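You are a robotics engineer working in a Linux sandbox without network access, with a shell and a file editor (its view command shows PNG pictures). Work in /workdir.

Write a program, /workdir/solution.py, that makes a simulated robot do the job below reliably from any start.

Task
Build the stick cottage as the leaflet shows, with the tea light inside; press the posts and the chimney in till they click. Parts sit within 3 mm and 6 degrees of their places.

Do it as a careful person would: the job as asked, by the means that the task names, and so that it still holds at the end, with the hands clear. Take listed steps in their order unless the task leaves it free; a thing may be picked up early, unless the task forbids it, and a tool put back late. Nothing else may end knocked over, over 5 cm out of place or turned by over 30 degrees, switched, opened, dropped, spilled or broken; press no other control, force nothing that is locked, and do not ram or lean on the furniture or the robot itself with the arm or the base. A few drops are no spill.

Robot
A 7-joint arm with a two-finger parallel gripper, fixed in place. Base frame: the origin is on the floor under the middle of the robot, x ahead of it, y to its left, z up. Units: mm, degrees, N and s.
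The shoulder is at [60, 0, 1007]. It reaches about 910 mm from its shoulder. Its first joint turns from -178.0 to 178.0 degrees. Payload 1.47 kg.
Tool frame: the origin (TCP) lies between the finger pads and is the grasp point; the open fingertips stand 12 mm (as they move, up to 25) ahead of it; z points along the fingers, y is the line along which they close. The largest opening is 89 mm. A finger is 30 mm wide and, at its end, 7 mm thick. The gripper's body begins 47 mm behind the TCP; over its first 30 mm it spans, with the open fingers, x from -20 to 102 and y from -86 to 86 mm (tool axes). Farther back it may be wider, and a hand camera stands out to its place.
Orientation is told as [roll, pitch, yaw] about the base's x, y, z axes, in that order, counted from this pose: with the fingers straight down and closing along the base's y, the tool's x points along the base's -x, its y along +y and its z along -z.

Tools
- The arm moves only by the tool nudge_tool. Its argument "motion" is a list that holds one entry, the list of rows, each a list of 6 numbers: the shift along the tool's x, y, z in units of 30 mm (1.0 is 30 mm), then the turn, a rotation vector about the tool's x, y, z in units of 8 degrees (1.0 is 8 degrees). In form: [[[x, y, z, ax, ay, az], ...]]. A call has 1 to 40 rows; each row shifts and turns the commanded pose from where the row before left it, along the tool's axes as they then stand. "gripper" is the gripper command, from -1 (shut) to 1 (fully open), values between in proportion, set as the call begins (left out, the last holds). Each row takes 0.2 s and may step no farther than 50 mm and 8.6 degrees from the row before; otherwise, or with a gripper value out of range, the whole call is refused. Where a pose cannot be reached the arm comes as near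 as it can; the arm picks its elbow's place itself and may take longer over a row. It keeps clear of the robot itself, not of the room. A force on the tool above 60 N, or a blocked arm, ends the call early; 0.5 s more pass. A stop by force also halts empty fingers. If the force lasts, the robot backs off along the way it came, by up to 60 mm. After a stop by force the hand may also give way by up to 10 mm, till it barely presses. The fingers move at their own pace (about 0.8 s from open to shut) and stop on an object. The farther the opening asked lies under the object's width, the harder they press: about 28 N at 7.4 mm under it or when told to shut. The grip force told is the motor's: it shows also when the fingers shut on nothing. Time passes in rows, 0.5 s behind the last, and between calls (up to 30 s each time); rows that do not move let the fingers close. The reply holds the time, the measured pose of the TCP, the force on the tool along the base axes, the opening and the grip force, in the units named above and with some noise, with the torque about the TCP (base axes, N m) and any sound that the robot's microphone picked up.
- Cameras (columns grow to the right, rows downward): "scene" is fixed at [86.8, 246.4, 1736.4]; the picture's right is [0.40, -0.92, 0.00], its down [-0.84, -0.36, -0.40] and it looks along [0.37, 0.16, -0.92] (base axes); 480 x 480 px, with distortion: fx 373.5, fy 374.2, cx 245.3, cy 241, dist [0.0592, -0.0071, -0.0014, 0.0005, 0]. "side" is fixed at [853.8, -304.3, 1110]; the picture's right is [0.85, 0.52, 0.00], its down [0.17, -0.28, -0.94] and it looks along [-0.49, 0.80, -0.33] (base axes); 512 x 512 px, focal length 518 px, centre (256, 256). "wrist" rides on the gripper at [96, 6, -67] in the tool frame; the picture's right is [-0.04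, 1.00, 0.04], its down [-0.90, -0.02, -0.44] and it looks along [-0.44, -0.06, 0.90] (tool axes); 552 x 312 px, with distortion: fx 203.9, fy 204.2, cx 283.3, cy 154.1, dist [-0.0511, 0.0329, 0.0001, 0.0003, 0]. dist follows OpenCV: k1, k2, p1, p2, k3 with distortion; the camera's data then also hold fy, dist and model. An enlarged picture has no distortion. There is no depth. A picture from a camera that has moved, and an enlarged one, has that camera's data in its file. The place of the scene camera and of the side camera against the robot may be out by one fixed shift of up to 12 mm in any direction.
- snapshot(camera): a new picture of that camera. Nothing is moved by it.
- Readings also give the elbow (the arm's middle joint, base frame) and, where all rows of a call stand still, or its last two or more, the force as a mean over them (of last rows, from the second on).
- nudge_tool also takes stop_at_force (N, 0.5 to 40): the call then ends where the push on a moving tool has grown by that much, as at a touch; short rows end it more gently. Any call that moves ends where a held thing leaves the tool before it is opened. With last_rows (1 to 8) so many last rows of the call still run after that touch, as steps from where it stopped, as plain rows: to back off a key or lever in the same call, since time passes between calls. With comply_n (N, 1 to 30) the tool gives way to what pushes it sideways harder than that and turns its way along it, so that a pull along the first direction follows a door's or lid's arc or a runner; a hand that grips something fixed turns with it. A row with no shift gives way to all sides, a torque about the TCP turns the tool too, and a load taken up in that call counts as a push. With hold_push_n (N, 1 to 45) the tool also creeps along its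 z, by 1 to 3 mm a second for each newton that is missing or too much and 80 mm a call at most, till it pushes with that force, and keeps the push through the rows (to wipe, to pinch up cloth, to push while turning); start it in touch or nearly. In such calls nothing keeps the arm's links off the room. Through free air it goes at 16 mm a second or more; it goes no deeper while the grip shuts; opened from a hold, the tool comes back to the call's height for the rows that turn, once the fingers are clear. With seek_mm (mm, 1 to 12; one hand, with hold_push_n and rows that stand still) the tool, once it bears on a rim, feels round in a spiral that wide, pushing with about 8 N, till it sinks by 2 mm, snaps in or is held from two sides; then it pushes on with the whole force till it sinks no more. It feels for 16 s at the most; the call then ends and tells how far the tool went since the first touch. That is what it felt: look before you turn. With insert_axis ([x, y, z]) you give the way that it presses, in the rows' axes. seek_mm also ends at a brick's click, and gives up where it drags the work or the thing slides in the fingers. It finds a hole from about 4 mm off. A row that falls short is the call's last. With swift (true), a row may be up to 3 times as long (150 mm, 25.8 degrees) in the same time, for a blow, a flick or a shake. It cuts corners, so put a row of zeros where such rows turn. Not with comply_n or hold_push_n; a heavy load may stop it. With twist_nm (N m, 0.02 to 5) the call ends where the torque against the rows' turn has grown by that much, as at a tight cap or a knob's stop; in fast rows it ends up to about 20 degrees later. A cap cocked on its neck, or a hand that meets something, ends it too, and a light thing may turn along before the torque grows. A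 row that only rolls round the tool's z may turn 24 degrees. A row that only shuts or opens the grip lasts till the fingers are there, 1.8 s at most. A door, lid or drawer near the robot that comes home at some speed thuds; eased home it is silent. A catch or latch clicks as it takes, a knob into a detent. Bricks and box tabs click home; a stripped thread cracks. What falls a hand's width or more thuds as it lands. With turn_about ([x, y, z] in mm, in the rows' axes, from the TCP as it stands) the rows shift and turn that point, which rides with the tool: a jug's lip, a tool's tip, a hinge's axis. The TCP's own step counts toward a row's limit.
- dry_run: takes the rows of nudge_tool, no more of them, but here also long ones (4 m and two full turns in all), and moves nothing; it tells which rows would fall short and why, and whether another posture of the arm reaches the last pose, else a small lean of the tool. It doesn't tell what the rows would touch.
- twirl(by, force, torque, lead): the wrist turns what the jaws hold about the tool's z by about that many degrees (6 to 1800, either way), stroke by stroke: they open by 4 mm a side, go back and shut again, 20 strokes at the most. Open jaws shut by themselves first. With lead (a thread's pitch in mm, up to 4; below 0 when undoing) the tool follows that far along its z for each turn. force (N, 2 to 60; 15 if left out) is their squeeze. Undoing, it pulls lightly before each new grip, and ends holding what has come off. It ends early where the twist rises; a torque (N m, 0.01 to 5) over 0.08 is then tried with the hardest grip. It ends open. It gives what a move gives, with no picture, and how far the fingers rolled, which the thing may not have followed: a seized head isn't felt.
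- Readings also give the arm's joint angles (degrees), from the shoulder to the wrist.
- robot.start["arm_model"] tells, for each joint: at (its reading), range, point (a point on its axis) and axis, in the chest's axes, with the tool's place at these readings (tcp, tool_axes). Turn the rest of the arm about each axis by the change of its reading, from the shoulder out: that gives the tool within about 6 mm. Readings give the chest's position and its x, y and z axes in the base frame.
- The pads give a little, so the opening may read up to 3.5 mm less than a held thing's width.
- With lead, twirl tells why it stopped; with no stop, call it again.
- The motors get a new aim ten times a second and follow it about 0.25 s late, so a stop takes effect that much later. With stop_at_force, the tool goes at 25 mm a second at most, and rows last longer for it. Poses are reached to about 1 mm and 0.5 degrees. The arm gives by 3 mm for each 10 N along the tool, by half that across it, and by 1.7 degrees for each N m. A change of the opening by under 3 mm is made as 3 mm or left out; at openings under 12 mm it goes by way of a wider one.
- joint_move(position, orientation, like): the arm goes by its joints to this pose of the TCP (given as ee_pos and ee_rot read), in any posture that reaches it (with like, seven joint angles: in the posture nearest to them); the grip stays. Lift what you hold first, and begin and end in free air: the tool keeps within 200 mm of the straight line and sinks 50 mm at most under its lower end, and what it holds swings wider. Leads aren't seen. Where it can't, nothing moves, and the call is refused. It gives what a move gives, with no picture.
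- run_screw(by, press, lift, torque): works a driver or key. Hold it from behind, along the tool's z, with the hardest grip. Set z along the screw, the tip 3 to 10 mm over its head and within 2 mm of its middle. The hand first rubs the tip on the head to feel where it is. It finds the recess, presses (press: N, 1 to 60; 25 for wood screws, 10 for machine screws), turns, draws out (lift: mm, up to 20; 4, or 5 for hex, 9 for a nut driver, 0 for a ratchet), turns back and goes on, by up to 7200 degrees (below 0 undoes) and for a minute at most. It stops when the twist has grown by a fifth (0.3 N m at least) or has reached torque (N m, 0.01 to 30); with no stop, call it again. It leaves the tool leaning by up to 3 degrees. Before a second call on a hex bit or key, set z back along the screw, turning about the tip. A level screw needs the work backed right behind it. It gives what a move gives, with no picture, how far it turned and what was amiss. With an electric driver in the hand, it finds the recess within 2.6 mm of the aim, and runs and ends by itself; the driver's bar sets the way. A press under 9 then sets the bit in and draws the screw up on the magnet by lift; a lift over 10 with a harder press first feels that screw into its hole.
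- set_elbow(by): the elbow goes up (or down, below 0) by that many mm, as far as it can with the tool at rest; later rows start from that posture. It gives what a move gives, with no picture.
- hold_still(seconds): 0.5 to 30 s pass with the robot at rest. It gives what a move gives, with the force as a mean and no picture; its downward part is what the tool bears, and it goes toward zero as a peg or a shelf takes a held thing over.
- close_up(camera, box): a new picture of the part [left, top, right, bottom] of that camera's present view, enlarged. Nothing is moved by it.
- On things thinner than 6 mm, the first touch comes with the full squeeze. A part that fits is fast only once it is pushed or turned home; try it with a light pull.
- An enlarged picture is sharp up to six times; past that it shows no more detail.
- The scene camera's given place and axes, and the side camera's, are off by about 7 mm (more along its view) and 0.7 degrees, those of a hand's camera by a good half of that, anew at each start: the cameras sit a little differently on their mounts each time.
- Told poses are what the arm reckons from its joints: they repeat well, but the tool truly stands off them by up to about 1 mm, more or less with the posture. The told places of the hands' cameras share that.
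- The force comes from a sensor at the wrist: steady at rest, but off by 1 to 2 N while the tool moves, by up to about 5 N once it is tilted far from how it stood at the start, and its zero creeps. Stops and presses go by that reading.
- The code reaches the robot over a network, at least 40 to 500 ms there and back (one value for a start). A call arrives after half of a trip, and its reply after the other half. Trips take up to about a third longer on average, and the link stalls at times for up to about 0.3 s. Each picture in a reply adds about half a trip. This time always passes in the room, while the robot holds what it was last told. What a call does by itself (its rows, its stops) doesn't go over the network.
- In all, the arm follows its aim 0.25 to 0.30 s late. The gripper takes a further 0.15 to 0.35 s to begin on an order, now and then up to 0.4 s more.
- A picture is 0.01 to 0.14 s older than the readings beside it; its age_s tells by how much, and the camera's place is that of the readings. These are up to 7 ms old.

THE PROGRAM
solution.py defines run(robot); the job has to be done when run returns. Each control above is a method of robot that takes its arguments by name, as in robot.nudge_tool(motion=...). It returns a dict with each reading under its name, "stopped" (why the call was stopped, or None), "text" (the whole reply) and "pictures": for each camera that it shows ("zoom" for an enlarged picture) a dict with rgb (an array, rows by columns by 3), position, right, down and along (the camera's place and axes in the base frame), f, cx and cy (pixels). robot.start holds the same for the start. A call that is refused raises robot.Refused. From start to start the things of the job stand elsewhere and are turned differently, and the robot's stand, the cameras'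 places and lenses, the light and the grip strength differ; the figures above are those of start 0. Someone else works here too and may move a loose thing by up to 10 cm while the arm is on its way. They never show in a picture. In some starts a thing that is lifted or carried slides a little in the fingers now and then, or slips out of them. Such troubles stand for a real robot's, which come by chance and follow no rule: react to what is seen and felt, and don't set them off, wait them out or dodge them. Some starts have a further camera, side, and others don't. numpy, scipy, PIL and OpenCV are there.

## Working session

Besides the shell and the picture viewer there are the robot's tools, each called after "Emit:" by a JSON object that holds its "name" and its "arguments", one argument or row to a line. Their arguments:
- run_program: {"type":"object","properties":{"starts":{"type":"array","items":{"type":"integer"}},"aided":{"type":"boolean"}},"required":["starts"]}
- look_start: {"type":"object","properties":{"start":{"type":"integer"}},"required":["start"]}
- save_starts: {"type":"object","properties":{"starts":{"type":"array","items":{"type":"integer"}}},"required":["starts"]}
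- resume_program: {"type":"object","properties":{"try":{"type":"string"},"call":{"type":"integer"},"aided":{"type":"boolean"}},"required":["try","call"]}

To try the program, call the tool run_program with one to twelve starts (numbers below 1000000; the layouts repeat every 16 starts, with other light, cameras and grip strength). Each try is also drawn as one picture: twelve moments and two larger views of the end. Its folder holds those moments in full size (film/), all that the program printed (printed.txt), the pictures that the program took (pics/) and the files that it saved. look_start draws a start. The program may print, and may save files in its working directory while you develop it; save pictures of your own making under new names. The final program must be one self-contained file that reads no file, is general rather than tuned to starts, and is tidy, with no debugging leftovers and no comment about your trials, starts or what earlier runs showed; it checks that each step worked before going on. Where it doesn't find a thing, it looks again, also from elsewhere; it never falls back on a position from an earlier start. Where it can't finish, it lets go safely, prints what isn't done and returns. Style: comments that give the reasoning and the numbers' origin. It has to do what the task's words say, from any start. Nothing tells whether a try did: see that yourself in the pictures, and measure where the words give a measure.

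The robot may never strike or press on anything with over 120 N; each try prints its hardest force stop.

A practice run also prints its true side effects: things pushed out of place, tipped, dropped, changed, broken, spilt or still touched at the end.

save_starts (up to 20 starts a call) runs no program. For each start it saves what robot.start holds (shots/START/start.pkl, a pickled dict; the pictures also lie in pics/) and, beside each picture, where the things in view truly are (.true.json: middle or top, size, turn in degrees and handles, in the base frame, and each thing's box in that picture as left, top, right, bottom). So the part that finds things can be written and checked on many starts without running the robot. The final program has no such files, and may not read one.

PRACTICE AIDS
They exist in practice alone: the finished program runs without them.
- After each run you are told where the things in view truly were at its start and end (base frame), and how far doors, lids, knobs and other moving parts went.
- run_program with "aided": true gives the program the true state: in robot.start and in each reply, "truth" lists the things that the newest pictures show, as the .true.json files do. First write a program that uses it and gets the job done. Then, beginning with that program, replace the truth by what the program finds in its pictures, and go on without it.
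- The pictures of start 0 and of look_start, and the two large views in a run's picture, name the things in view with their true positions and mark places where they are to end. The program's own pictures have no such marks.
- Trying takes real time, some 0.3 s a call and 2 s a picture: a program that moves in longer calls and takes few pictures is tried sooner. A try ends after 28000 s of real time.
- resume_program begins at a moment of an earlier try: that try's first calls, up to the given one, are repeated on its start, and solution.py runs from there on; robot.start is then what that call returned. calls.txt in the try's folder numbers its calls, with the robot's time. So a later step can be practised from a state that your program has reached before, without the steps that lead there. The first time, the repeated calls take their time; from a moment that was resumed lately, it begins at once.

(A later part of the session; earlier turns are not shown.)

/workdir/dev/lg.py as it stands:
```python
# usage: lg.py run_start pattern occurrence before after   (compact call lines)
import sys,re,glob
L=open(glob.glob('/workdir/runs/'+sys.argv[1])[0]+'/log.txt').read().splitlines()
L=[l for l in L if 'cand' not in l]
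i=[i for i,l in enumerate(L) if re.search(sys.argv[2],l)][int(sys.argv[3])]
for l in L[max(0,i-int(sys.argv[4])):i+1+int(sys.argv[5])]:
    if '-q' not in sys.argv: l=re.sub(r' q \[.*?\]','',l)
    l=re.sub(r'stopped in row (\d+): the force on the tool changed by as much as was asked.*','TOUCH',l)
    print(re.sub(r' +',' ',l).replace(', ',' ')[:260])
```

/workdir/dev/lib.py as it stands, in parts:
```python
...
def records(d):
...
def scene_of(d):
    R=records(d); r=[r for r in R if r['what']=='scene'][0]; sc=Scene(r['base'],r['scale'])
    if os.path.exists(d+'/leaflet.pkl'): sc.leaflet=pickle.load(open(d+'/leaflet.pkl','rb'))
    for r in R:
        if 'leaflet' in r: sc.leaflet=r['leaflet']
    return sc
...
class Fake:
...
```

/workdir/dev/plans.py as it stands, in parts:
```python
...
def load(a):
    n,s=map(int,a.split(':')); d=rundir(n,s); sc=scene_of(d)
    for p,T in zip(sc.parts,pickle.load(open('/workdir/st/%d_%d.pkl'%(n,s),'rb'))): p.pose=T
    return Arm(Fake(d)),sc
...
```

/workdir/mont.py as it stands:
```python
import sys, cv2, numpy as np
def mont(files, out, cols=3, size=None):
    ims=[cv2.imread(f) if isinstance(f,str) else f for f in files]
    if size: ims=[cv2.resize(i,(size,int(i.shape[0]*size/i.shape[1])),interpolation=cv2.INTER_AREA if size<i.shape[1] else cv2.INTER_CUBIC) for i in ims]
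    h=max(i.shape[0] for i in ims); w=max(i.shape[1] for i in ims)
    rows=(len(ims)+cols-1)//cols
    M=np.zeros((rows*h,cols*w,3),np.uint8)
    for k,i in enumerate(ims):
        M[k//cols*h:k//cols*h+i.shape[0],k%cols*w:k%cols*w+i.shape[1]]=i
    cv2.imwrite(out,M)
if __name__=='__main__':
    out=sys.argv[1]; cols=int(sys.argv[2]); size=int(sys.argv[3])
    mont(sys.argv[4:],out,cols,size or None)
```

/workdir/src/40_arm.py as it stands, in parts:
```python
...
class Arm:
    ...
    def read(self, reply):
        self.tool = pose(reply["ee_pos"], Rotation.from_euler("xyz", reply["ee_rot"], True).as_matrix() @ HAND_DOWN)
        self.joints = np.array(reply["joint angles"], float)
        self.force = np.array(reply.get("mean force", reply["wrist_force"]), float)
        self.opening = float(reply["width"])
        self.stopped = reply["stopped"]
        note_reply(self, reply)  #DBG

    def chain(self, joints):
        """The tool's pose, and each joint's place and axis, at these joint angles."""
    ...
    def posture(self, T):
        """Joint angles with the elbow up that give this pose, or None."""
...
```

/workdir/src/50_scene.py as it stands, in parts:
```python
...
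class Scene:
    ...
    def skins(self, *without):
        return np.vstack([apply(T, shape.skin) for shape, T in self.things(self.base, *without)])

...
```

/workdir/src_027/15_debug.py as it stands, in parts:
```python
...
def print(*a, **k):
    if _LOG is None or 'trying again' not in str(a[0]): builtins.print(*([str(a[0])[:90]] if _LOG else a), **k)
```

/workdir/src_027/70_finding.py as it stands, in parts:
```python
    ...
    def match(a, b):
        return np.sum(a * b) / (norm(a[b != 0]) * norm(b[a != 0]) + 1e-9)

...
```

Emit:
{"name": "run_program", "arguments": {
  "starts": [418,424],
  "aided": true
}}

```text
start 418: the program ran to its end; ended at 1066 s after 675 calls; force stops 0; side effects: none; picture: runs/030_start418/film.png
truly, at the start (base frame, mm): plain wall panel middle [170.0, 608.0, 780.0], turned -36.0 degrees; window panel middle [56.0, 692.0, 780.0], turned -36.0 degrees; window panel middle [109.0, 525.0, 780.0], turned -36.0 degrees; door panel middle [-5.0, 608.0, 780.0], turned -36.0 degrees; battery tea light middle [313.0, 158.0, 752.0], turned -173.0 degrees; stick roof middle [600.0, 316.0, 776.0], turned 169.0 degrees; picket fence middle [480.0, 122.0, 765.0], turned 131.0 degrees; picket fence middle [535.0, 191.0, 765.0], turned 160.0 degrees; grooved post middle [75.0, 415.0, 794.0], turned -36.0 degrees; grooved post middle [7.0, 455.0, 792.0], turned 140.0 degrees; grooved post middle [-19.0, 484.0, 794.0], turned 144.0 degrees; grooved post middle [-67.0, 518.0, 794.0], turned -36.0 degrees; chimney middle [406.0, 91.0, 750.0], turned -129.0 degrees; cottage kit board middle [261.0, 413.0, 748.0], turned -36.0 degrees; garden baseboard middle [272.0, 428.0, 750.0], turned -36.0 degrees
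truly, at the end (base frame, mm): plain wall panel middle [322.0, 496.0, 795.0], turned -36.0 degrees; window panel middle [243.0, 483.0, 795.0], turned -126.0 degrees; window panel middle [335.0, 416.0, 795.0], turned -126.0 degrees; door panel middle [256.0, 404.0, 795.0], turned -36.0 degrees; battery tea light middle [289.0, 449.0, 769.0], turned -157.0 degrees; stick roof middle [289.0, 448.0, 871.0], turned 144.0 degrees; picket fence middle [182.0, 387.0, 769.0], turned 144.0 degrees; picket fence middle [261.0, 329.0, 769.0], turned -36.0 degrees; grooved post middle [276.0, 529.0, 797.0], turned 144.0 degrees; grooved post middle [368.0, 462.0, 797.0], turned 144.0 degrees; grooved post middle [209.0, 437.0, 797.0], turned 144.0 degrees; grooved post middle [301.0, 370.0, 797.0], turned -126.0 degrees; chimney middle [289.0, 448.0, 912.0], turned 100.0 degrees; cottage kit board middle [261.0, 413.0, 748.0], turned -36.0 degrees; garden baseboard middle [273.0, 428.0, 750.0], turned -36.0 degrees
The cottage is built.

start 424: the program ran to its end; ended at 1004 s after 606 calls; force stops 0; side effects: none; picture: runs/030_start424/film.png
truly, at the start (base frame, mm): plain wall panel middle [433.0, 545.0, 781.0], turned -55.0 degrees; window panel middle [352.0, 661.0, 781.0], turned -55.0 degrees; window panel middle [348.0, 485.0, 781.0], turned -55.0 degrees; door panel middle [247.0, 584.0, 781.0], turned -11.0 degrees; battery tea light middle [615.0, -55.0, 761.0], turned -34.0 degrees; stick roof middle [618.0, 184.0, 778.0], turned -48.0 degrees; picket fence middle [586.0, -3.0, 766.0], turned 125.0 degrees; picket fence middle [655.0, 36.0, 766.0], turned 119.0 degrees; grooved post middle [281.0, 391.0, 795.0], turned -55.0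 degrees; grooved post middle [247.0, 439.0, 795.0], turned -55.0 degrees; grooved post middle [213.0, 487.0, 795.0], turned 125.0 degrees; grooved post middle [180.0, 535.0, 795.0], turned 125.0 degrees; chimney middle [674.0, 100.0, 752.0], turned -140.0 degrees; garden baseboard middle [472.0, 340.0, 751.0], turned -55.0 degrees; cottage kit board middle [457.0, 330.0, 749.0], turned -55.0 degrees
truly, at the end (base frame, mm): plain wall panel middle [541.0, 389.0, 796.0], turned -55.0 degrees; window panel middle [462.0, 403.0, 796.0], turned -145.0 degrees; window panel middle [527.0, 309.0, 796.0], turned -145.0 degrees; door panel middle [447.0, 324.0, 796.0], turned -55.0 degrees; battery tea light middle [494.0, 356.0, 770.0], turned -26.0 degrees; stick roof middle [496.0, 357.0, 872.0], turned -55.0 degrees; picket fence middle [373.0, 332.0, 770.0], turned 125.0 degrees; picket fence middle [430.0, 251.0, 770.0], turned 125.0 degrees; grooved post middle [508.0, 436.0, 798.0], turned -54.0 degrees; grooved post middle [574.0, 342.0, 798.0], turned -55.0 degrees; grooved post middle [415.0, 370.0, 798.0], turned 125.0 degrees; grooved post middle [480.0, 277.0, 798.0], turned 124.0 degrees; chimney middle [496.0, 357.0, 914.0], turned 135.0 degrees; garden baseboard middle [473.0, 341.0, 751.0], turned -55.0 degrees; cottage kit board middle [457.0, 330.0, 749.0], turned -55.0 degrees; leaflet middle [721.0, 467.0, 859.0], turned -55.0 degrees
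The cottage is built.
```

```bash
cd /workdir && export OMP_NUM_THREADS=1 OPENBLAS_NUM_THREADS=1 && python3 dev/sm.py 30; grep -h -E '^(baseboard|host|Hopeless)' runs/030_start*/log.txt | cut -c1-70 | head -50
```

```text
418(L2) t1063 snaps 5 BUILT creep 0.7 n13 worst 1.5 imney tilt 1| post@156:the baseboard isn't where it was; door@427:SLID; door@441:rim; !! Hopeless the baseboard is nowhere to be seen; chim:detour; chim@513:the arm fell short of its aim; chim@514:the arm fell short of its aim; !! Hopeless the baseboard is nowhere to be seen; fenc@572:SLIP; s0.82
424(L8) t1000 snaps 5 BUILT creep 0.7 n13 worst 1.7  roof tilt 0| post@144:the baseboard isn't where it was; !! Hopeless the baseboard is nowhere to be seen; chim:detour; !! Hopeless the baseboard is nowhere to be seen; fenc@555:rim
host [-0.    0.07 -0.    0.   -0.    0.  ] 0.02
baseboard [-5.5  60.29  0.06  0.13 -0.   -6.03]
host [-0.53  0.21 -0.02  0.   -0.    0.05] 0.80
host [ 0.69  0.36  0.   -0.   -0.   -0.07] 0.96
host [-0.08  0.07 -0.01  0.   -0.    0.02] 0.85
host [-0.26 -0.18 -0.02  0.    0.    0.03] 0.89
host [-0.13 -1.2  -0.02 -0.   -0.    0.1 ] 0.85
baseboard [ 0.07  0.31 -0.06 -0.06  0.08  0.03]
host [ 0.19 -0.5  -0.03  0.   -0.   -0.  ] 0.83
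host [-0.    0.53 -0.02  0.   -0.    0.02] 0.88
host [-0.27 -0.25 -0.03  0.   -0.01 -0.01] 0.89
host [ 0.03  0.16 -0.02  0.   -0.    0.07] 0.88
host [ 0.33  0.67 -0.01 -0.   -0.   -0.08] 0.89
Hopeless the baseboard is nowhere to be seen
host [-0.01 -0.61 -0.   -0.    0.    0.03] 0.67
host [ 0.42  0.11 -0.04 -0.01 -0.01 -0.  ] 0.87
host [ 0.35 -0.79  0.01 -0.   -0.    0.12] 0.68
host [ 0.66  0.56  0.03 -0.    0.    0.01] 0.83
Hopeless the baseboard is nowhere to be seen
host [ 0.   -0.56 -0.01 -0.   -0.   -0.01] 0.91
host [-0.31  0.59  0.05 -0.01  0.    0.02] 0.73
host [-1.06 -0.09  0.01 -0.    0.    0.01] 0.86
host [ 1.01  0.05  0.04 -0.    0.   -0.04] 0.69
host [-0.03  0.04  0.   -0.   -0.   -0.  ] 0.01
baseboard [13.97 58.32  0.03  0.03  0.02 -6.02]
host [ 0.44  0.45 -0.02  0.   -0.    0.02] 0.75
host [-0.35  0.25  0.   -0.   -0.    0.1 ] 0.96
host [ 0.1   0.06 -0.02  0.   -0.   -0.02] 0.89
host [ 0.13  0.29 -0.02  0.    0.    0.07] 0.87
host [-0.08  0.23 -0.02 -0.   -0.   -0.09] 0.91
baseboard [ 0.01 -0.44 -0.26 -0.17 -0.09 -0.03]
host [-0.05  0.33  0.03  0.    0.    0.05] 0.91
host [ 0.38 -0.23 -0.02  0.   -0.   -0.03] 0.91
host [-0.29  0.17  0.01  0.    0.    0.05] 0.83
host [-0.2   0.11  0.01 -0.    0.   -0.04] 0.90
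host [ 0.3  -0.24  0.    0.   -0.    0.04] 0.86
Hopeless the baseboard is nowhere to be seen
host [ 0.07  0.23  0.    0.   -0.   -0.07] 0.66
host [ 0.57  0.43 -0.01 -0.01 -0.    0.12] 0.60
host [ 0.46 -0.08  0.14  0.01  0.01 -0.06] 0.67
Hopeless the baseboard is nowhere to be seen
host [-0.25 -0.54 -0.    0.   -0.   -0.03] 0.87
host [ 0.21  0.28 -0.01  0.   -0.   -0.04] 0.88
host [ 0.09  0.04  0.    0.    0.   -0.01] 0.87
host [-0.1  -0.23 -0.02  0.01 -0.   -0.13] 0.57
```

```bash
cd /workdir && python3 dev/lg.py 030_start418 'fell short' 0 22 22 -q | cut -c1-220
```

```text
host [ 0.42 0.11 -0.04 -0.01 -0.01 -0. ] 0.87
 .498 t779/684 [-46.8 568.9 780.7] [0.1 65.1 -170.9] F [-0.3 -0.5 0.2] w 15.40 q [106 59 22 77 -72 97 143] 
 .499 t780/685 [-45.8 570.2 781.7] [0.1 65.1 -170.9] F [-0.3 -0.4 0.4] w 15.40 q [106 59 22 76 -72 97 142] 
 .500 t782/686 [-46.7 569.1 781.0] [0.0 65.6 -171.0] F [-0.2 -0.5 0.3] w 15.40 q [107 59 22 76 -72 98 143] 
 .501 t784/689 [-46.6 568.6 769.4] [0.0 65.1 -170.9] F [-0.1 -0.3 1. ] w 15.40 q [107 60 22 76 -72 97 143] TOUCH
lowered [-0.45 -0.54 -0.12]
 .502 t786/691 [-46.6 568.6 769.5] [0.1 65.1 -170.9] F [-0.1 -0.3 0.4] w 25.00 q [107 60 22 76 -72 97 143] 
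 pic 146
 .504 t789/692 [-46.2 568.4 824.2] [0.1 65.1 -170.9] F [-0.2 -0.4 0.5] w 25.00 q [106 54 22 79 -71 99 140] 
 pic 147
confirm [-0.58 0.14 -1.11 0.07 0.65 0.16]
 shown 0.99
 shown 0.98
PLAN chimney True 35.43 slant 55.62 29.76 askew 0.00 short 0 w 17.95
 dry: would fall short: row 1 (row 1: the arm is stretched; short by 55.0 mm and 155.0 degrees; another posture of the arm reaches the last pose)
 .508 t791/694 [-46.3 568.5 824.1] [0.1 65.1 -170.9] F [ 0. -0.5 0.4] w 25.00 q [106 54 22 79 -71 99 140] {'out of reach approached as far as the arm can': 'row 1'}
 .510 t793/695 [-47.0 567.7 839.9] [0.2 65.1 -170.7] F [-0.1 -0.3 0.2] w 25.00 q [106 52 23 79 -70 99 139] 
 .511 t802/700 [-11.6 575.7 825.3] [0.4 55.3 9.3] F [-0.5 -0.4 0.7] w 35.80 q [30 91 84 85 -35 72 -84] 
 pic 148
confirm [-0.42 -0.18 -0.05 0.02 -0.1 -0.02]
 shown 1.00
 .513 t803/702 [-14.3 576.9 816.8] [1.2 55.5 10.9] F [-0.4 -0.2 0.7] w 35.80 q [31 92 84 84 -35 72 -86] {'the forearm leant on something up to 33 N': ''}
MISHAP the arm fell short of its aim
 .514 t805/704 [-12.0 575.4 863.8] [0.0 55.8 9.5] F [-0.6 -0.3 0.6] w 35.80 q [30 88 86 85 -32 74 -83] {'the forearm leant on something up to 26 N': ''}
MISHAP the arm fell short of its aim
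 .515 t807/705 [-11.9 575.5 918.4] [-0.1 55.8 9.5] F [-0.3 -0.3 0.6] w 35.80 q [30 84 90 84 -30 77 -80] 
PLAN chimney True 35.35 slant 55.52 29.76 askew 0.00 short 0 w 17.95
 .518 t810/707 [-12.0 575.7 919.0] [0.2 55.9 9.6] F [-0.7 -0.3 0.6] w 35.80 q [59 40 26 83 36 80 -120] {'out of reach approached as far as the arm can': 'row 1'}
 .520 t813/709 [-11.4 574.5 824.6] [-0.2 55.3 8.8] F [-0.6 -0.5 0.6] w 35.80 q [60 49 26 86 34 71 -125] 
 pic 149
confirm [ 0.11 -0.1 -0.14 0.01 0.03 -0.01]
 shown 0.99
 .522 t815/710 [-12.7 575.5 809.1] [-0.1 55.8 9.4] F [-0.5 -0.3 0.6] w 35.80 q [60 51 26 84 33 71 -126] 
 .523 t817/712 [-12.1 574.4 768.9] [-0.2 55.3 8.9] F [-0.7 -0.4 1.4] w 35.80 q [61 55 24 84 34 68 -129] 
 pic 150
confirm [-0.06 -0.05 -0.11 0.08 -0.02 -0.02]
 shown 0.99
 shown 1.00
 .525 t820/718 [-11.9 574.4 769.3] [-0.1 55.3 8.9] F [-0.4 -0.1 1.5] w 17.90 q [61 55 24 84 34 68 -129] 
 .526 t823/721 [-12.3 574.2 799.1] [-0.1 55.3 8.9] F [-0.7 -0.3 0.4] w 17.90 q [61 51 25 85 34 70 -127] 
 .527 t824/722 [-12.1 574.5 799.0] [-0.1 55.3 8.9] F [-0.4 -0.3 0.4] w 17.90 q [67 49 16 85 41 73 -130] {'out of reach approached as far as the arm can': 'row 1'}
 .529 t831/728 [298.9 462.7 962.1] [0.1 -30.0 -126.1] F [-0.3 -0.4 0.4] w 17.90 q [71 40 -18 61 12 110 1] 
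 pic 151
 evidence 0.69
hold [-0. -0.02 1.5 0.12 0. -0. ]
```

```bash
cd /workdir && grep -l "leant" runs/*/log.txt | tr '\n' ' '; echo; grep -h -o "'[^']*leant[^']*'" runs/*/log.txt | sort | uniq -c | sort -rn | head; cat > dev/q3.py <<'E'
import glob,re,sys
import numpy as np
rows=[]
for d in sorted(sum((glob.glob('/workdir/runs/%03d_start*'%int(a)) for a in sys.argv[1:]),[])):
    try: L=open(d+'/log.txt').read().splitlines()
    except: continue
    last=None;step='setup'
    for l in L:
        if l.startswith('STEP'): step=l[5:9]
        m=re.match(r' +\.(\d+) t.*? (\[.*?\]) (\[.*?\]) F.* w ([\d.]+) q (\[.*?\])',l)
        if m:
            q=eval(m.group(5))
            if last is not None and max(abs(a-b) for a,b in zip(q,last))>15: rows.append((abs(q[2]),d[-12:],int(m.group(1)),step,m.group(4),last,q))
            last=q
a=np.array([r[0] for r in rows]); print(len(a),[(t,int((a>t).sum())) for t in (20,30,40,50,60,70,80,100)])
s=np.array([r[6][1] for r in rows]); print('q2',[(t,int((abs(s)>t).sum())) for t in (50,60,70,80,90)])
for r in sorted(rows,key=lambda r:-abs(r[6][1]))[:14]: print(r)
print()
for r in sorted(rows,reverse=True)[:14]: print(r)
E
python3 dev/q3.py 22 23 25 26 27 30; grep -h -o "{'[a-z ]*" runs/02[2-9]*/log.txt runs/030*/log.txt | sort | uniq -c | sort -rn | head -20
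```

```text
runs/017_start210/log.txt runs/030_start418/log.txt 
      1 'the forearm leant on something, up to 33 N'
      1 'the forearm leant on something, up to 27 N'
      1 'the forearm leant on something, up to 26 N'
      1 'the forearm leant on something, up to 25 N'
3698 [(20, 1163), (30, 531), (40, 177), (50, 75), (60, 37), (70, 12), (80, 8), (100, 4)]
q2 [(50, 284), (60, 76), (70, 14), (80, 3), (90, 1)]
(84, '030_start418', 511, 'chim', '35.80', [106, 52, 23, 79, -70, 99, 139], [30, 91, 84, 85, -35, 72, -84])
(84, '026_start412', 295, 'post', '15.10', [-14, 15, 92, 158, 77, -29, -56], [-15, 89, 84, 86, 151, -68, -83])
(121, '026_start412', 315, 'post', '25.20', [-12, 74, 68, 86, 174, -64, -99], [-12, 85, 121, 88, 143, -83, -47])
(63, '023_start333', 1378, 'fenc', '77.30', [8, 57, 2, 59, -46, 81, 118], [-46, 78, 63, 56, -15, 75, -95])
(37, '023_start335', 569, 'wind', '19.90', [4, 52, -4, 46, 34, 89, -40], [68, 77, -37, 42, -24, 88, 39])
(1, '025_start404', 525, 'door', '14.80', [106, 48, 0, 51, -42, 85, 71], [104, 75, -1, 36, -47, 86, 32])
(16, '023_start334', 22, 'setup', '88.80', [21, -5, 0, 129, 24, 60, -38], [36, -74, 16, 168, 25, 52, -18])
(68, '026_start412', 313, 'post', '25.20', [-16, 87, 86, 87, 151, -68, -81], [-12, 74, 68, 86, 174, -64, -99])
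(35, '023_start336', 207, 'post', '9.60', [49, 49, 20, 74, -2, 85, -150], [42, 73, -35, 43, 13, 47, 48])
(37, '026_start404', 339, 'wind', '20.20', [48, 39, 0, 73, 0, 66, 0], [54, 73, 37, 38, 8, 57, -80])
(39, '026_start420', 374, 'wind', '20.20', [52, 41, -6, 71, 4, 67, -3], [49, 73, 39, 45, 25, 52, -94])
(32, '025_start404', 314, 'wind', '20.20', [52, 40, -6, 73, 4, 65, -4], [55, 72, 32, 39, 13, 56, -82])
(33, '026_start436', 313, 'wind', '20.00', [51, 41, -4, 72, 3, 66, -3], [55, 72, 33, 39, 12, 57, -82])
(18, '026_start414', 22, 'setup', '88.80', [13, -2, 7, 128, 25, 59, -39], [32, -71, 18, 168, 30, 51, -23])

(121, '026_start412', 315, 'post', '25.20', [-12, 74, 68, 86, 174, -64, -99], [-12, 85, 121, 88, 143, -83, -47])
(116, '023_start334', 1812, 'fenc', '0.00', [-45, 13, 110, 150, -66, 21, -102], [-39, 9, 116, 110, -26, 54, -137])
(107, '022_start332', 72, 'setup', '88.80', [49, 17, 80, 124, -65, 78, 158], [33, 24, 107, 112, -65, 98, 148])
(105, '023_start334', 1809, 'fenc', '0.00', [-2, 17, 66, 146, -88, 21, -82], [-40, 17, 105, 150, -70, 25, -99])
(92, '023_start333', 755, 'door', '78.50', [39, -19, -26, 159, 19, 8, -39], [108, -19, -92, 160, 30, -14, -54])
(91, '026_start412', 292, 'post', '15.10', [9, 14, 65, 162, 55, -30, -34], [-13, 18, 91, 158, 78, -32, -58])
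(84, '030_start418', 511, 'chim', '35.80', [106, 52, 23, 79, -70, 99, 139], [30, 91, 84, 85, -35, 72, -84])
(84, '026_start412', 295, 'post', '15.10', [-14, 15, 92, 158, 77, -29, -56], [-15, 89, 84, 86, 151, -68, -83])
(80, '022_start332', 65, 'setup', '88.80', [72, 1, 10, 112, 4, 60, 140], [49, 17, 80, 124, -65, 78, 158])
(79, '026_start412', 65, 'setup', '88.80', [73, 2, 10, 112, 4, 59, 140], [51, 17, 79, 123, -65, 78, 159])
(73, '023_start336', 547, 'tea ', '88.40', [92, -12, -31, 134, -14, 51, -134], [90, -15, -73, 143, 42, 52, -153])
(72, '025_start402', 612, 'chim', '88.80', [76, 7, 17, 113, 2, 53, 143], [65, 27, 72, 122, -75, 81, 163])
(70, '023_start337', 883, 'fenc', '21.10', [29, 19, -45, 109, 44, 77, -64], [89, 43, -70, 124, 18, 35, 68])
(70, '023_start335', 943, 'fenc', '21.10', [12, 24, -24, 99, 47, 83, -163], [57, 66, -70, 90, 40, 52, 55])
   1234 {'out of reach
    696 {'stops so far
    230 {'heard
      2 {'the forearm leant on something
```

```bash
cd /workdir && python3 dev/lg.py 017_start210 'leant' 0 5 3 -q | cut -c1-220; cat src/75_planning.py
```

```text
 .439 t702/726 [-12.3 575.0 826.2] [0.2 55.2 9.1] F [-0.7 -0.1 0.1] w 36.10 q [30 91 84 86 -35 72 -84] 
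 .440 t703/727 [-12.2 574.9 825.2] [0.0 55.1 8.9] F [-0.3 0.1 0.2] w 36.10 q [30 91 84 86 -35 72 -84] 
 pic 127
confirm [-0.57 -0.52 -0.27 -0.07 0.33 0.11] 0.92
 shown 0.98
 .442 t705/729 [-14.1 575.8 818.0] [1.4 54.8 10.8] F [-0.5 -0.3 0.1] w 36.10 q [30 91 83 85 -36 72 -85] {'the forearm leant on something up to 27 N': ''}
MISHAP the arm fell short of its aim
PLAN chimney True 35.19 slant 55.40 29.56 askew 0.00 short 0 w 17.96
 .445 t708/733 [-12.3 574.0 810.3] [-0.1 55.3 9.4] F [-0.5 -0.2 0. ] w 36.10 q [69 48 13 84 42 75 -130] {'out of reach approached as far as the arm can': 'row 1' 'the forearm leant on something up to 25 N': ''}
# ----------------------------------------------------------------------------
# Choosing how to take a part so that the same hold can put it where it belongs.
# ----------------------------------------------------------------------------

PAD_HALF = 15.5     # half the width of a finger pad
EASY_REACH = 600.0  # from the shoulder; there the hand can turn and lean every way
LEAST_ROOM = 1.2    # between the hand and other things
FLOOR_ROOM = 0.4    # under the fingertips; should they touch, the arm gives
DEPTHS = (8, 5, 3, 2, 1.4, 1)   # how far within a pad's edge a part may be held where there is no room for more
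LEAN = 13.0         # of a panel left on a post: it then stands even at a friction of 0.15
EASY = 55.0         # the cost up to which a plan needs no second thought; standing a part up costs about 35


@dataclass
class Plan:
    taking: np.ndarray   # the tool's pose in the part's frame as the fingers close
    hold: np.ndarray     # the same once the part has turned to the pads
    approach: float      # the opening with which the hand comes
    width: float         # of the part between the pads
    spin: np.ndarray     # which of the part's like-looking turns goes to the goal
    short: float         # how far over the goal the hand has to let go
    release: float       # the opening with which it leaves
    cost: float


def backed_off(tool, distance):
    """The tool drawn back from a part, as nearly upward as the fingers on both sides of it allow."""
    across = tool[:3, 1]
    away = unit(UP - across[2] * across) if abs(across[2]) < 0.7 else -tool[:3, 2]
    return pose(away * distance) @ tool


def levelled(part, T):
    """The same pose for a round part, but spun so that its y is level."""
    if part.kind.folds != ROUND or abs(T[2, 2]) > 0.99:
        return T
    return T @ turn(0, 0, heading(T[2, :3]))


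def pad_places(grip, width):
    """Where on the pads the anchor may lie: arrays of the cost, and of the tool's shift from the anchor."""
    costs, shifts = [], []
    for bite, inset, side in itertools.product({grip.bite, *DEPTHS}, (PAD_HALF, 11, *DEPTHS), (1, -1)):
        if grip.least <= bite <= grip.bite and inset >= max(grip.least, min(bite, 3)) and side * inset > -PAD_HALF:
            scant = 1 / (bite + 1) - 1 / (grip.bite + 1) + 1 / (inset + 1) - 1 / (PAD_HALF + 1)
            costs.append(grip.cost + 40 * scant)
            shifts.append(shift(side * (PAD_HALF - inset), 0, bite - fingertip(width)))
    return np.array(costs), np.array(shifts)


@lru_cache(maxsize=1)
def holds(part, scale):
    """Arrays of cost, width, askew, taking and hold: a row for each grip, side of approach and place on the pads."""
    rows = []
    for grip in part.kind.grips:
        anchor, edgewise = np.array(grip.anchor) * scale, grip.width > 50
        for askew in range(-grip.askew, grip.askew + 1, 6 if edgewise else 3):
            width = grip.width * scale * np.cos(np.radians(askew * edgewise))
            costs, shifts = pad_places(grip, width)
            if askew and not edgewise:   # a part that has yet to turn needs the full bite
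                costs, shifts = (a[shifts[:, 2, 3] == shifts[:, 2, 3].max()] for a in (costs, shifts))
            for swing in range(-165, 181, 15):
                ahead = turn(*grip.axis * swing)[:3, :3] @ (EY if grip.axis[2] else -UP)
                square = pose(anchor, np.c_[np.cross(grip.axis, ahead), grip.axis, ahead])
                taking, hold = square @ turn(askew, 0, 0), square
                if edgewise:   # it stays askew, so the hand goes deeper until both edges are on the pads
                    deeper = EY * np.sign(ahead[1]) * width / 2 * abs(np.tan(np.radians(askew)))
                    swerve = pose(anchor) @ turn(*np.cross(grip.axis, EY) * askew) @ pose(deeper - anchor)
                    taking = hold = swerve @ square
                # The camera sees the pads from 49 degrees off the fingers; end on, it can't tell where a peg points.
                blind = part.kind.clicks and abs((square @ turn(0, -49, 0))[2, 2]) > 0.92
                rows.append((costs + 1.5 * abs(askew) + 25 * blind, 0 * costs + width, 0 * costs + askew,
                             taking @ shifts, hold @ shifts))
    return [np.concatenate(column) for column in zip(*rows)]


def slant(tool):
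    return np.degrees(np.arccos(np.clip(-tool[..., 2, 2], -1, 1)))


def slant_cost(tool):
    """A hand that lies nearly flat brings the wrist close to the table and to the robot's stand."""
    return slant(tool) ** 2 / 150 + 0.7 * np.maximum(slant(tool) - 60, 0)


def strain(joints):
    """A cost for a wrist turned near its end or near straight, and for an elbow near straight or folded."""
    return (0.2 * max(0, abs(joints[6]) - 135) + 0.3 * max(0, 20 - joints[5])
            + 0.3 * max(0, 55 - joints[3], joints[3] - 150))


class Planner:
    def __init__(self, arm, scene, part, shunned=()):
        self.arm, self.scene, self.part = arm, scene, part
        self.shunned = shunned   # tool poses that have been tried in vain
        self.points = scene.obstacles(part)
        self.spins = np.array(part.kind.spins)
        self.berths, self.postures = {}, {}

    def is_shunned(self, tool):
        return any(distance < 25 and turned < 12 for distance, turned in (gap(tool, T) for T in self.shunned))

    def berth(self, tool, width, spare):
        """If the hand has room at this pose to open and to leave upward: (cost, opening)."""
        if (key := (tool.round(1).tobytes(), spare)) in self.berths:
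            return self.berths[key]
        options = []
        if self.scene.floor_room(tool, width) >= FLOOR_ROOM and not self.is_shunned(tool):
            hand = apply(tool, hand_boxes(round(FULL_OPENING))[2])
            near = between(self.points, hand.min(0) - 25, hand.max(0) + 25)
            for play in (2, 3, 0.7 * spare, spare):   # on each side of the part
                opening = np.clip(width + 2 * play, 12, FULL_OPENING)   # under 12 mm the fingers go by way of more
                if self.scene.floor_room(tool, opening) < FLOOR_ROOM or room(near, tool, opening, 3) < LEAST_ROOM:
                    break
                free = min(room(near, backed_off(tool, d), opening, 8) for d in (0, 10, 20, 35, 55, 80))
                if free < LEAST_ROOM:
                    break
                options.append((40 * (1 / free - 1 / 8) + 40 * (1 / play - 1 / spare), opening))
        return self.berths.setdefault(key, min(options, default=None))

    def posture(self, tool, hold, guided):
        """Joint angles for this pose if the arm can also lift the part from there, or None. Far out it has to lean
        for that: a groove's 0.6 mm of play allow 0.7 degrees at the bottom and 4 at its mouth, so far up."""
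        q = None
        for height, lean in ((130, 12), (guided, 4), (0, 0.7)):
            T = self.arm.eased(raised(tool, height), inv(hold))
            if gap(T, tool)[1] > lean:
                return None
            if (key := ((T[:3] * (10, 10, 10, 0.1)).round() + 0.0).tobytes()) not in self.postures:
                self.postures[key] = self.arm.posture(T)
            if (q := self.postures[key]) is None:
                return None
        return q

    def possible(self, tools, widths, most_slant, most_roll):
        """A quick sieve for an array of tool poses (holds by spins): within reach, the fingertips over the floor."""
        can = (slant(tools) < most_slant) & (np.abs(tools[..., 2, 1]) < np.sin(np.radians(most_roll)))
        can &= self.arm.reaches(tools)
        for x, side in itertools.product((-PAD_HALF, PAD_HALF), (-1, 1)):
            width = widths[np.nonzero(can)[0]]
            corner = np.c_[0 * width + x, side * (width / 2 + 6.5), fingertip(width), 0 * width + 1]
            tips = np.einsum("nij,nj->ni", tools[can][:, :3], corner)
            can[can] = tips[:, 2] - self.scene.floor(tips, spread=2.0) >= FLOOR_ROOM
        return can

    def plan(self, start, goal, may_drop, dearest=np.inf):
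        """The cheapest way to bring the part from one pose to another in one hold, or None.
        An upright hand, a full bite, room all round and joints far from their ends are cheap."""
        starts, goals = levelled(self.part, start) @ self.spins, levelled(self.part, goal) @ self.spins
        costs, widths, askews, takings, holdings = holds(self.part, self.scene.scale)
        picks, places = starts @ takings[:, None], goals @ holdings[:, None]
        can_pick, can_place = self.possible(picks, widths, 80, 62), self.possible(places, widths, 92, 26)
        if self.scene.in_holder(self.part, start):   # there it can't turn to the pads
            can_pick[np.abs(askews) > 3] = False
        least = costs + sum(np.where(can, slant_cost(T), np.inf).min(1)
                            for can, T in ((can_pick, picks), (can_place, places)))
        best, drops = None, [short for short in (0, 1.5, 3, 6, 12, 24, 48) if short <= may_drop]
        for i in np.argsort(least):
            if least[i] >= dearest - 2:
                break
            width, taking, hold = widths[i], takings[i], holdings[i]
            takes = [(T, *berth) for T in picks[i, can_pick[i]] if (berth := self.berth(T, width, 9))]
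            if not takes or room(self.part.shape.skin, hold, width + 8, 2) < 1:   # the part itself may be in the way
                continue
            puts = []
            for end in goals[can_place[i]]:
                for short in drops:
                    if berth := self.berth(raised(end @ hold, short), width, 5):
                        puts.append((end, short, *berth))
                        break
            for (T, take_cost, approach), (end, short, put_cost, release) in itertools.product(takes, puts):
                total = costs[i] + slant_cost(T) + slant_cost(end @ hold) + take_cost + put_cost + 3 * np.sqrt(short)
                if (total > dearest or (q := self.posture(T, hold, 20)) is None
                        or (p := self.posture(end @ hold, hold, may_drop + 6)) is None):
                    continue
                total += strain(q) + strain(p) + np.abs(q - p).max() / 60
                if total < dearest:
                    spun, dearest = inv(start) @ T @ inv(taking), total
                    spin = inv(goal) @ end @ inv(spun)
                    best = Plan(spun @ taking, spun @ hold, approach, width, spin, short, release, total)
        return best

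    def free_spots(self, count=2):
        """Level places at an easy reach with the most room round them."""
        scene, reach = self.scene, self.part.shape.radius + 8
        x, y = (a.ravel() for a in np.meshgrid(np.arange(-420, 421, 15.0), np.arange(-120, 121, 15.0)))
        spots = apply(scene.kit, np.c_[x, y, 0 * x])
        spots = spots[(scene.floor(spots, reach) == scene.levels[1]) & (scene.floor(spots, -reach) == scene.levels[1])]
        tall = self.points[self.points[:, 2] > scene.levels[1] + 22]
        free, airy = (cKDTree(points[:, :2]).query(spots[:, :2])[0] for points in (self.points, tall))
        awkward = np.abs(norm(spots - self.arm.shoulder, axis=1) - EASY_REACH)
        merit = np.minimum(free, reach + 20) + 0.4 * np.minimum(airy, 150) - 0.1 * awkward
        merit[free < reach] = -np.inf
        while count and merit.size and merit.max() > -np.inf:
            yield (best := spots[merit.argmax()])
            merit[norm(spots - best, axis=1) < 120], count = -np.inf, count - 1

    def waystations(self):
        """Poses in which the part can be put down safely: in a free holder, or lying on the kit board."""
        part = self.part
        yield from self.scene.free_holders(part) if part.kind.steady else self.leaning_poses()
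        yaws = (0, 45, -45, 90, -90, 135, -135, 180)
        for at, rest, yaw in itertools.product(self.free_spots(), part.kind.steady, yaws):
            T = turn(0, 0, heading(at - self.arm.shoulder) - 90 + yaw) @ rest @ pose(-part.shape.middle)
            if not (yaw and rest is UPRIGHT and part.kind.folds == ROUND):
                yield pose(at - UP * apply(T, part.shape.hull)[:, 2].min()) @ T

    def leaning_poses(self):
        """A panel is too thin to stand free, and its holders have no lead-in. It is stood on its end instead and
        leant on a post like a ladder, which any hold can do and from where it can be taken by its faces."""
        scene, shape = self.scene, self.part.shape
        posts = [p.pose for p in scene.parts if p.kind is POST and p.seated]
        foot = shift(0, -(8 + 84 * np.tan(np.radians(LEAN))) * scene.scale - 3, 0)   # 2 mm clear until it is let go
        for post, side, end in itertools.product(posts[::-1], (0, 90, -90), (90, -90)):
            T = pose(post[:3, 3], scene.base.pose[:3, :3]) @ turn(0, 0, side) @ foot @ turn(-LEAN, 0, 0)
            T = T @ shift(0, 0, shape.high[0]) @ turn(0, end, 0) @ pose(-shape.middle)
            if scene.fits_at(self.part, T, margin=0.5):
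                yield T

    def detour(self, start, goal, may_drop, direct_cost=np.inf, stops=2):
        """Where no one hold will do well: a place to put the part down and take it anew, and the plan to get there."""
        best, dearest, stations = None, 1.3 * direct_cost, []
        for station in self.waystations():
            if onward := self.plan(station, goal, may_drop, min(direct_cost - 15, 2 * EASY)):
                stations.append((onward.cost, station))
        stations.sort(key=lambda option: option[0])
        for onward_cost, station in stations:
            if there := self.plan(start, station, 3, dearest - onward_cost):
                best, dearest = (station, there), there.cost + onward_cost
        for _, station in stations[:6] if dearest == np.inf and stops > 1 else ():
            best = best or self.detour(start, station, 3, stops=stops - 1)
        return best

    def ways_out(self):
        """Level shifts that take the part farther into the open without running it into anything, the best first."""
        scene, part = self.scene, self.part
        skin = apply(part.pose, part.shape.skin[::3])
        near, tall = cKDTree(self.points), cKDTree(self.points[self.points[:, 2] > scene.levels[1] + 22, :2])

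        def snags(points):
            touching = near.query(points, distance_upper_bound=3)[0] < 3
            return np.sum(touching | (points[:, 2] < scene.floor(points) - 2))

        options, at_first = [], snags(skin)
        for way, length in itertools.product([turn(0, 0, a)[:3, 0] for a in range(0, 360, 15)], (45, 80, 120)):
            end = skin + way * length
            overrun = end.mean(0) - np.outer((15, 40), scene.kit[:3, 1])   # it stays well back from the table's edge
            if all(scene.in_work_area(overrun)):
                snagged = sum(max(0, snags(skin + way * d) - at_first) for d in range(5, length + 1, 5))
                airy = np.minimum(tall.query(end[:, :2])[0], 80).mean()
                awkward = abs(norm(end.mean(0) - self.arm.shoulder) - EASY_REACH)
                options.append((3 * np.sqrt(snagged) - airy + 0.1 * awkward, way * length))
        return [by for _, by in sorted(options, key=lambda option: option[0])]

    def shove(self):
        """For a part that the open hand can't get at: a pose in which the shut fingertips stand on the floor beside it,
        and the shift by which they can push it into the open. None if there is no such pose."""
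        scene, skin = self.scene, apply(self.part.pose, self.part.shape.skin)

        def passes(points, start, end):
            return all(room(points, T, 0, 3) > 2 for T in line_to(end, start, 6)[::-1])

        leans = (UPRIGHT, turn(0, 25, 0), turn(0, -25, 0), turn(18, 0, 0), turn(-18, 0, 0), turn(0, 45, 0))
        sides = (90, -90, 0, 180, 45, -45, 135, -135)
        # Where its middle can't be pushed, a push on one end swings that out.
        for share, by, lean, side in itertools.product((50, 1, 99), self.ways_out()[:30], leans, sides):
            way, across = unit(by), unit(np.cross(UP, by))
            aim = self.part.middle + across * np.percentile((skin - self.part.middle) @ across, share)
            T = pose(aim, hand_facing(heading(way) + side)) @ lean @ shift(0, 0, -fingertip(0))
            for _ in range(50):
                T = pose(-3 * way) @ T
                T = raised(T, 0.5 - scene.floor_room(T, 0))
                if passes(skin, T, raised(T, 100)):
                    break
            end = pose(by) @ T
            if (room(skin, pose(12 * way + 2 * UP) @ T, 0) == 0 and not self.is_shunned(T)
                    and all(scene.floor_room(P, 0) > 0 for P in line_to(T, end, 6))
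                    and passes(self.points, T, end)
                    and all(passes(self.points, P, raised(P, 100)) and self.posture(P, np.eye(4), 20) is not None
                            for P in (T, end))):
                return T, by
        return None
```

```bash
cd /workdir && cat dev/lib.py; python3 - <<'E'
import pickle
s=pickle.load(open('/workdir/shots/0/start.pkl','rb'))
for k,v in s['arm_model'].items(): print(k,v)
E
```

```text
import glob,pickle,sys,os,time
sys.path.insert(0,'/workdir')
from mont import mont
for _f in sorted(glob.glob('/workdir/src/[1-8]*.py')): exec(compile(open(_f).read(),_f,'exec'))
np.set_printoptions(suppress=True,linewidth=200,precision=2)
def draw(view,things,others=(),k=2,im=None,all_edges=False,col=(255,0,0)):
    if im is None: im=cv2.resize(np.clip(view.rgb(),0,255).astype(np.uint8)[...,::-1],None,fx=k,fy=k,interpolation=cv2.INTER_CUBIC)
    for i,(sh,T) in enumerate(things):
        o=outline(view,sh,T,list(others)+things[:i]+things[i+1:],spacing=3)
        for p in view.project(apply(T,o.points)):
            q=(p+.5)*k-.5; cv2.circle(im,(int(round(q[0])),int(round(q[1]))),1 if k>1 else 0,col,-1)
    return im
def records(d):
    out=[]
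    with open(d+'/log.pkl','rb') as f:
        while True:
            try: out.append(pickle.load(f))
            except EOFError: break
    if int(d.split('/')[-1][:3])<=17:
        O=[0,1,2,3,4,5,11,12,6,7,8,9,10]
        for r in out:
            for k in ('poses','seated'):
                if k in r: r[k]=[r[k][i] for i in O]
            if 'index' in r: r['index']=O.index(r['index'])
    return out
def view_of(r,C=None,B=None):
    p=dict(r['pic']); p['rgb']=cv2.imdecode(p['rgb'],1)
    v=View(p,r['C'] if C is None else C,r.get('B',1.0) if B is None else B,[(finger_shape(round(r['w'])),r['tool'])]); v.raw=p['rgb']; v.tool=r['tool']; v.truth=r.get('truth'); v.w=r['w']
    return v
def rundir(n,s): return '/workdir/runs/%03d_start%d'%(n,s)
def pics(d): return [r for r in records(d) if r['what']=='pic']
def scene_of(d):
    R=records(d); r=[r for r in R if r['what']=='scene'][0]; sc=Scene(r['base'],r['scale'])
    if os.path.exists(d+'/leaflet.pkl'): sc.leaflet=pickle.load(open(d+'/leaflet.pkl','rb'))
    for r in R:
        if 'leaflet' in r: sc.leaflet=r['leaflet']
    return sc
def truths(P):
    out={}
    for p in P:
        for t in p.get('truth') or []:
            k=[k for k in out if k[0]==t['name'] and norm(np.subtract(k[1],t['centre']))<4]
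            if not k: out[(t['name'],tuple(t['centre']))]=t
    return list(out.values())
TN={'roof':'stick roof','plain wall':'plain wall panel','window panel':'window panel','door panel':'door panel','chimney':'chimney','tea light':'battery tea light','post':'grooved post','fence':'picket fence'}
def versus(part,T,TT):
    c=apply(T,part.shape.middle); t=min([t for t in TT if t['name']==TN[part.name]],key=lambda t:norm(c-t['centre']))
    per=360/part.kind.folds
    return c-t['centre'],(heading(T[:3,0])-t['yaw']+per/2)%per-per/2,angle(T[:3,2],UP),t['tilt']
def set_truth(sc,TT):
    used=[]
    for part in sc.parts:
        t=[t for t in TT if t['name']==TN[part.name] and t not in used][0]; used.append(t); part.pose=pose(t['centre'])@turn(0,0,t['yaw'])@pose(-part.shape.middle)
class Fake:
    class Refused(Exception): pass
    def __init__(s,d):
        r=[r for r in records(d) if r['what']=='scene'][0]; s.start=dict(r['start'],pictures={'wrist':r['lens']})
def state(d,k=-1):
    R=records(d); r=[r for r in R if r['what']=='plan'][k]; sc=scene_of(d); sc.base.pose=r['base']
    for p,T,s in zip(sc.parts,r['poses'],r['seated']): p.pose=T; p.seated=s
    return Arm(Fake(d)),sc,sc.parts[r['index']],r['goal']
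def holds_of(d):
    R=records(d); P=[r for r in R if r['what']=='pic']
    return [(r,P[r['at']-1]) for r in R if r['what']=='hold']
at [92.83, -18.06, 0.86, 133.58, 0.31, 64.5, -86.48]
range [[-175.0, 175.0], [-116.0, 118.0], [-175.0, 175.0], [-3.0, 181.0], [-175.0, 175.0], [-95.0, 178.0], [-175.0, 175.0]]
point [[60.0, 0.0, 0.0], [60.0, 0.0, 0.0], [64.5, -90.7, 278.6], [61.2, -40.9, 294.8], [39.8, 300.9, 217.2], [39.8, 300.9, 217.2], [35.1, 376.7, 120.2]]
axis [[0.0, 0.0, 1.0], [-0.9988, -0.0494, 0.0], [0.0153, -0.3097, 0.9507], [-0.998, -0.0638, -0.0047], [-0.0555, 0.9007, -0.4308], [-0.9981, -0.0614, 0.0002], [-0.0002, -0.0003, -1.0]]
slides [False, False, False, False, False, False, False]
tcp [35.0, 376.7, -29.6]
tool_axes [[-1.0, -0.0001, 0.0002], [-0.0001, 1.0, -0.0003], [-0.0002, -0.0003, -1.0]]
```

```bash
cd /workdir && export OMP_NUM_THREADS=1 OPENBLAS_NUM_THREADS=1 && cat > dev/fa.py <<'E'
# nearest approach of the forearm's axis to things, over the logged states
import sys; sys.path.insert(0,'/workdir/dev')
from lib import *
import re
rows=[]
for d in sorted(sum((glob.glob('/workdir/runs/%03d_start*'%int(a)) for a in sys.argv[1:]),[])):
    try: L=open(d+'/log.txt').read().splitlines(); R=[r for r in records(d) if r['what']=='plan']; sc=scene_of(d); arm=Arm(Fake(d))
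    except Exception as e: continue
    k=-1; tree=None
    for l in L:
        m=re.match(r' +\.(\d+) t.*? (\[.*?\]) (\[.*?\]) F.* w ([\d.]+) q (\[.*?\])',l)
        if not m: continue
        n=int(m.group(1))
        while k+1<len(R) and (k<0 or R[k+1]['n']<n):
            k+=1
            for p,T in zip(sc.parts,R[k]['poses']): p.pose=T
            tree=cKDTree(sc.skins(sc.parts[R[k]['index']])); tb=cKDTree(sc.bounds)
        q=np.array(eval(m.group(5)),float); T,P,_=arm.chain(q)
        seg=np.linspace(P[3],P[5],15); dist=tree.query(seg)[0].min(); db=tb.query(seg)[0].min(); low=P[[3,5],2].min()-sc.levels[0]
        if min(dist,db,low)<140:
            q0=arm.posture(T); up=None
            if q0 is not None: P0=arm.chain(q0)[1]; up=round(tree.query(np.linspace(P0[3],P0[5],15))[0].min())
            rows.append((round(min(dist,db,low)),round(dist),round(db),round(low),up,d[-12:],n,q.astype(int).tolist()))
seen=[]
for r in sorted(rows,key=lambda r:r[0]):
    if any(s[5]==r[5] and abs(s[6]-r[6])<15 for s in seen): continue
    seen.append(r); print(r)
    if len(seen)>24: break
E
python3 dev/fa.py 23 25 26 27 30
```

```text
(65, 65, 242, 218, 175, '030_start418', 513, [31, 92, 84, 84, -35, 72, -86])
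(77, 216, 508, 77, 210, '023_start331', 745, [64, 56, -27, 135, 3, -83, 23])
(106, 409, 106, 347, 411, '025_start404', 539, [107, 68, 14, 35, -61, 96, 33])
(119, 119, 308, 221, 129, '023_start335', 912, [26, 61, 25, 72, 30, 73, -124])
(126, 126, 266, 223, None, '026_start420', 377, [52, 81, 39, 38, 24, 53, -97])
(130, 130, 431, 159, 145, '023_start335', 217, [-29, 67, 54, 107, 20, 59, -126])
(132, 132, 323, 243, 133, '023_start331', 937, [49, 57, 4, 71, 55, 44, -92])
(136, 136, 311, 231, 132, '023_start331', 833, [62, 64, -12, 61, 64, 41, 123])
```

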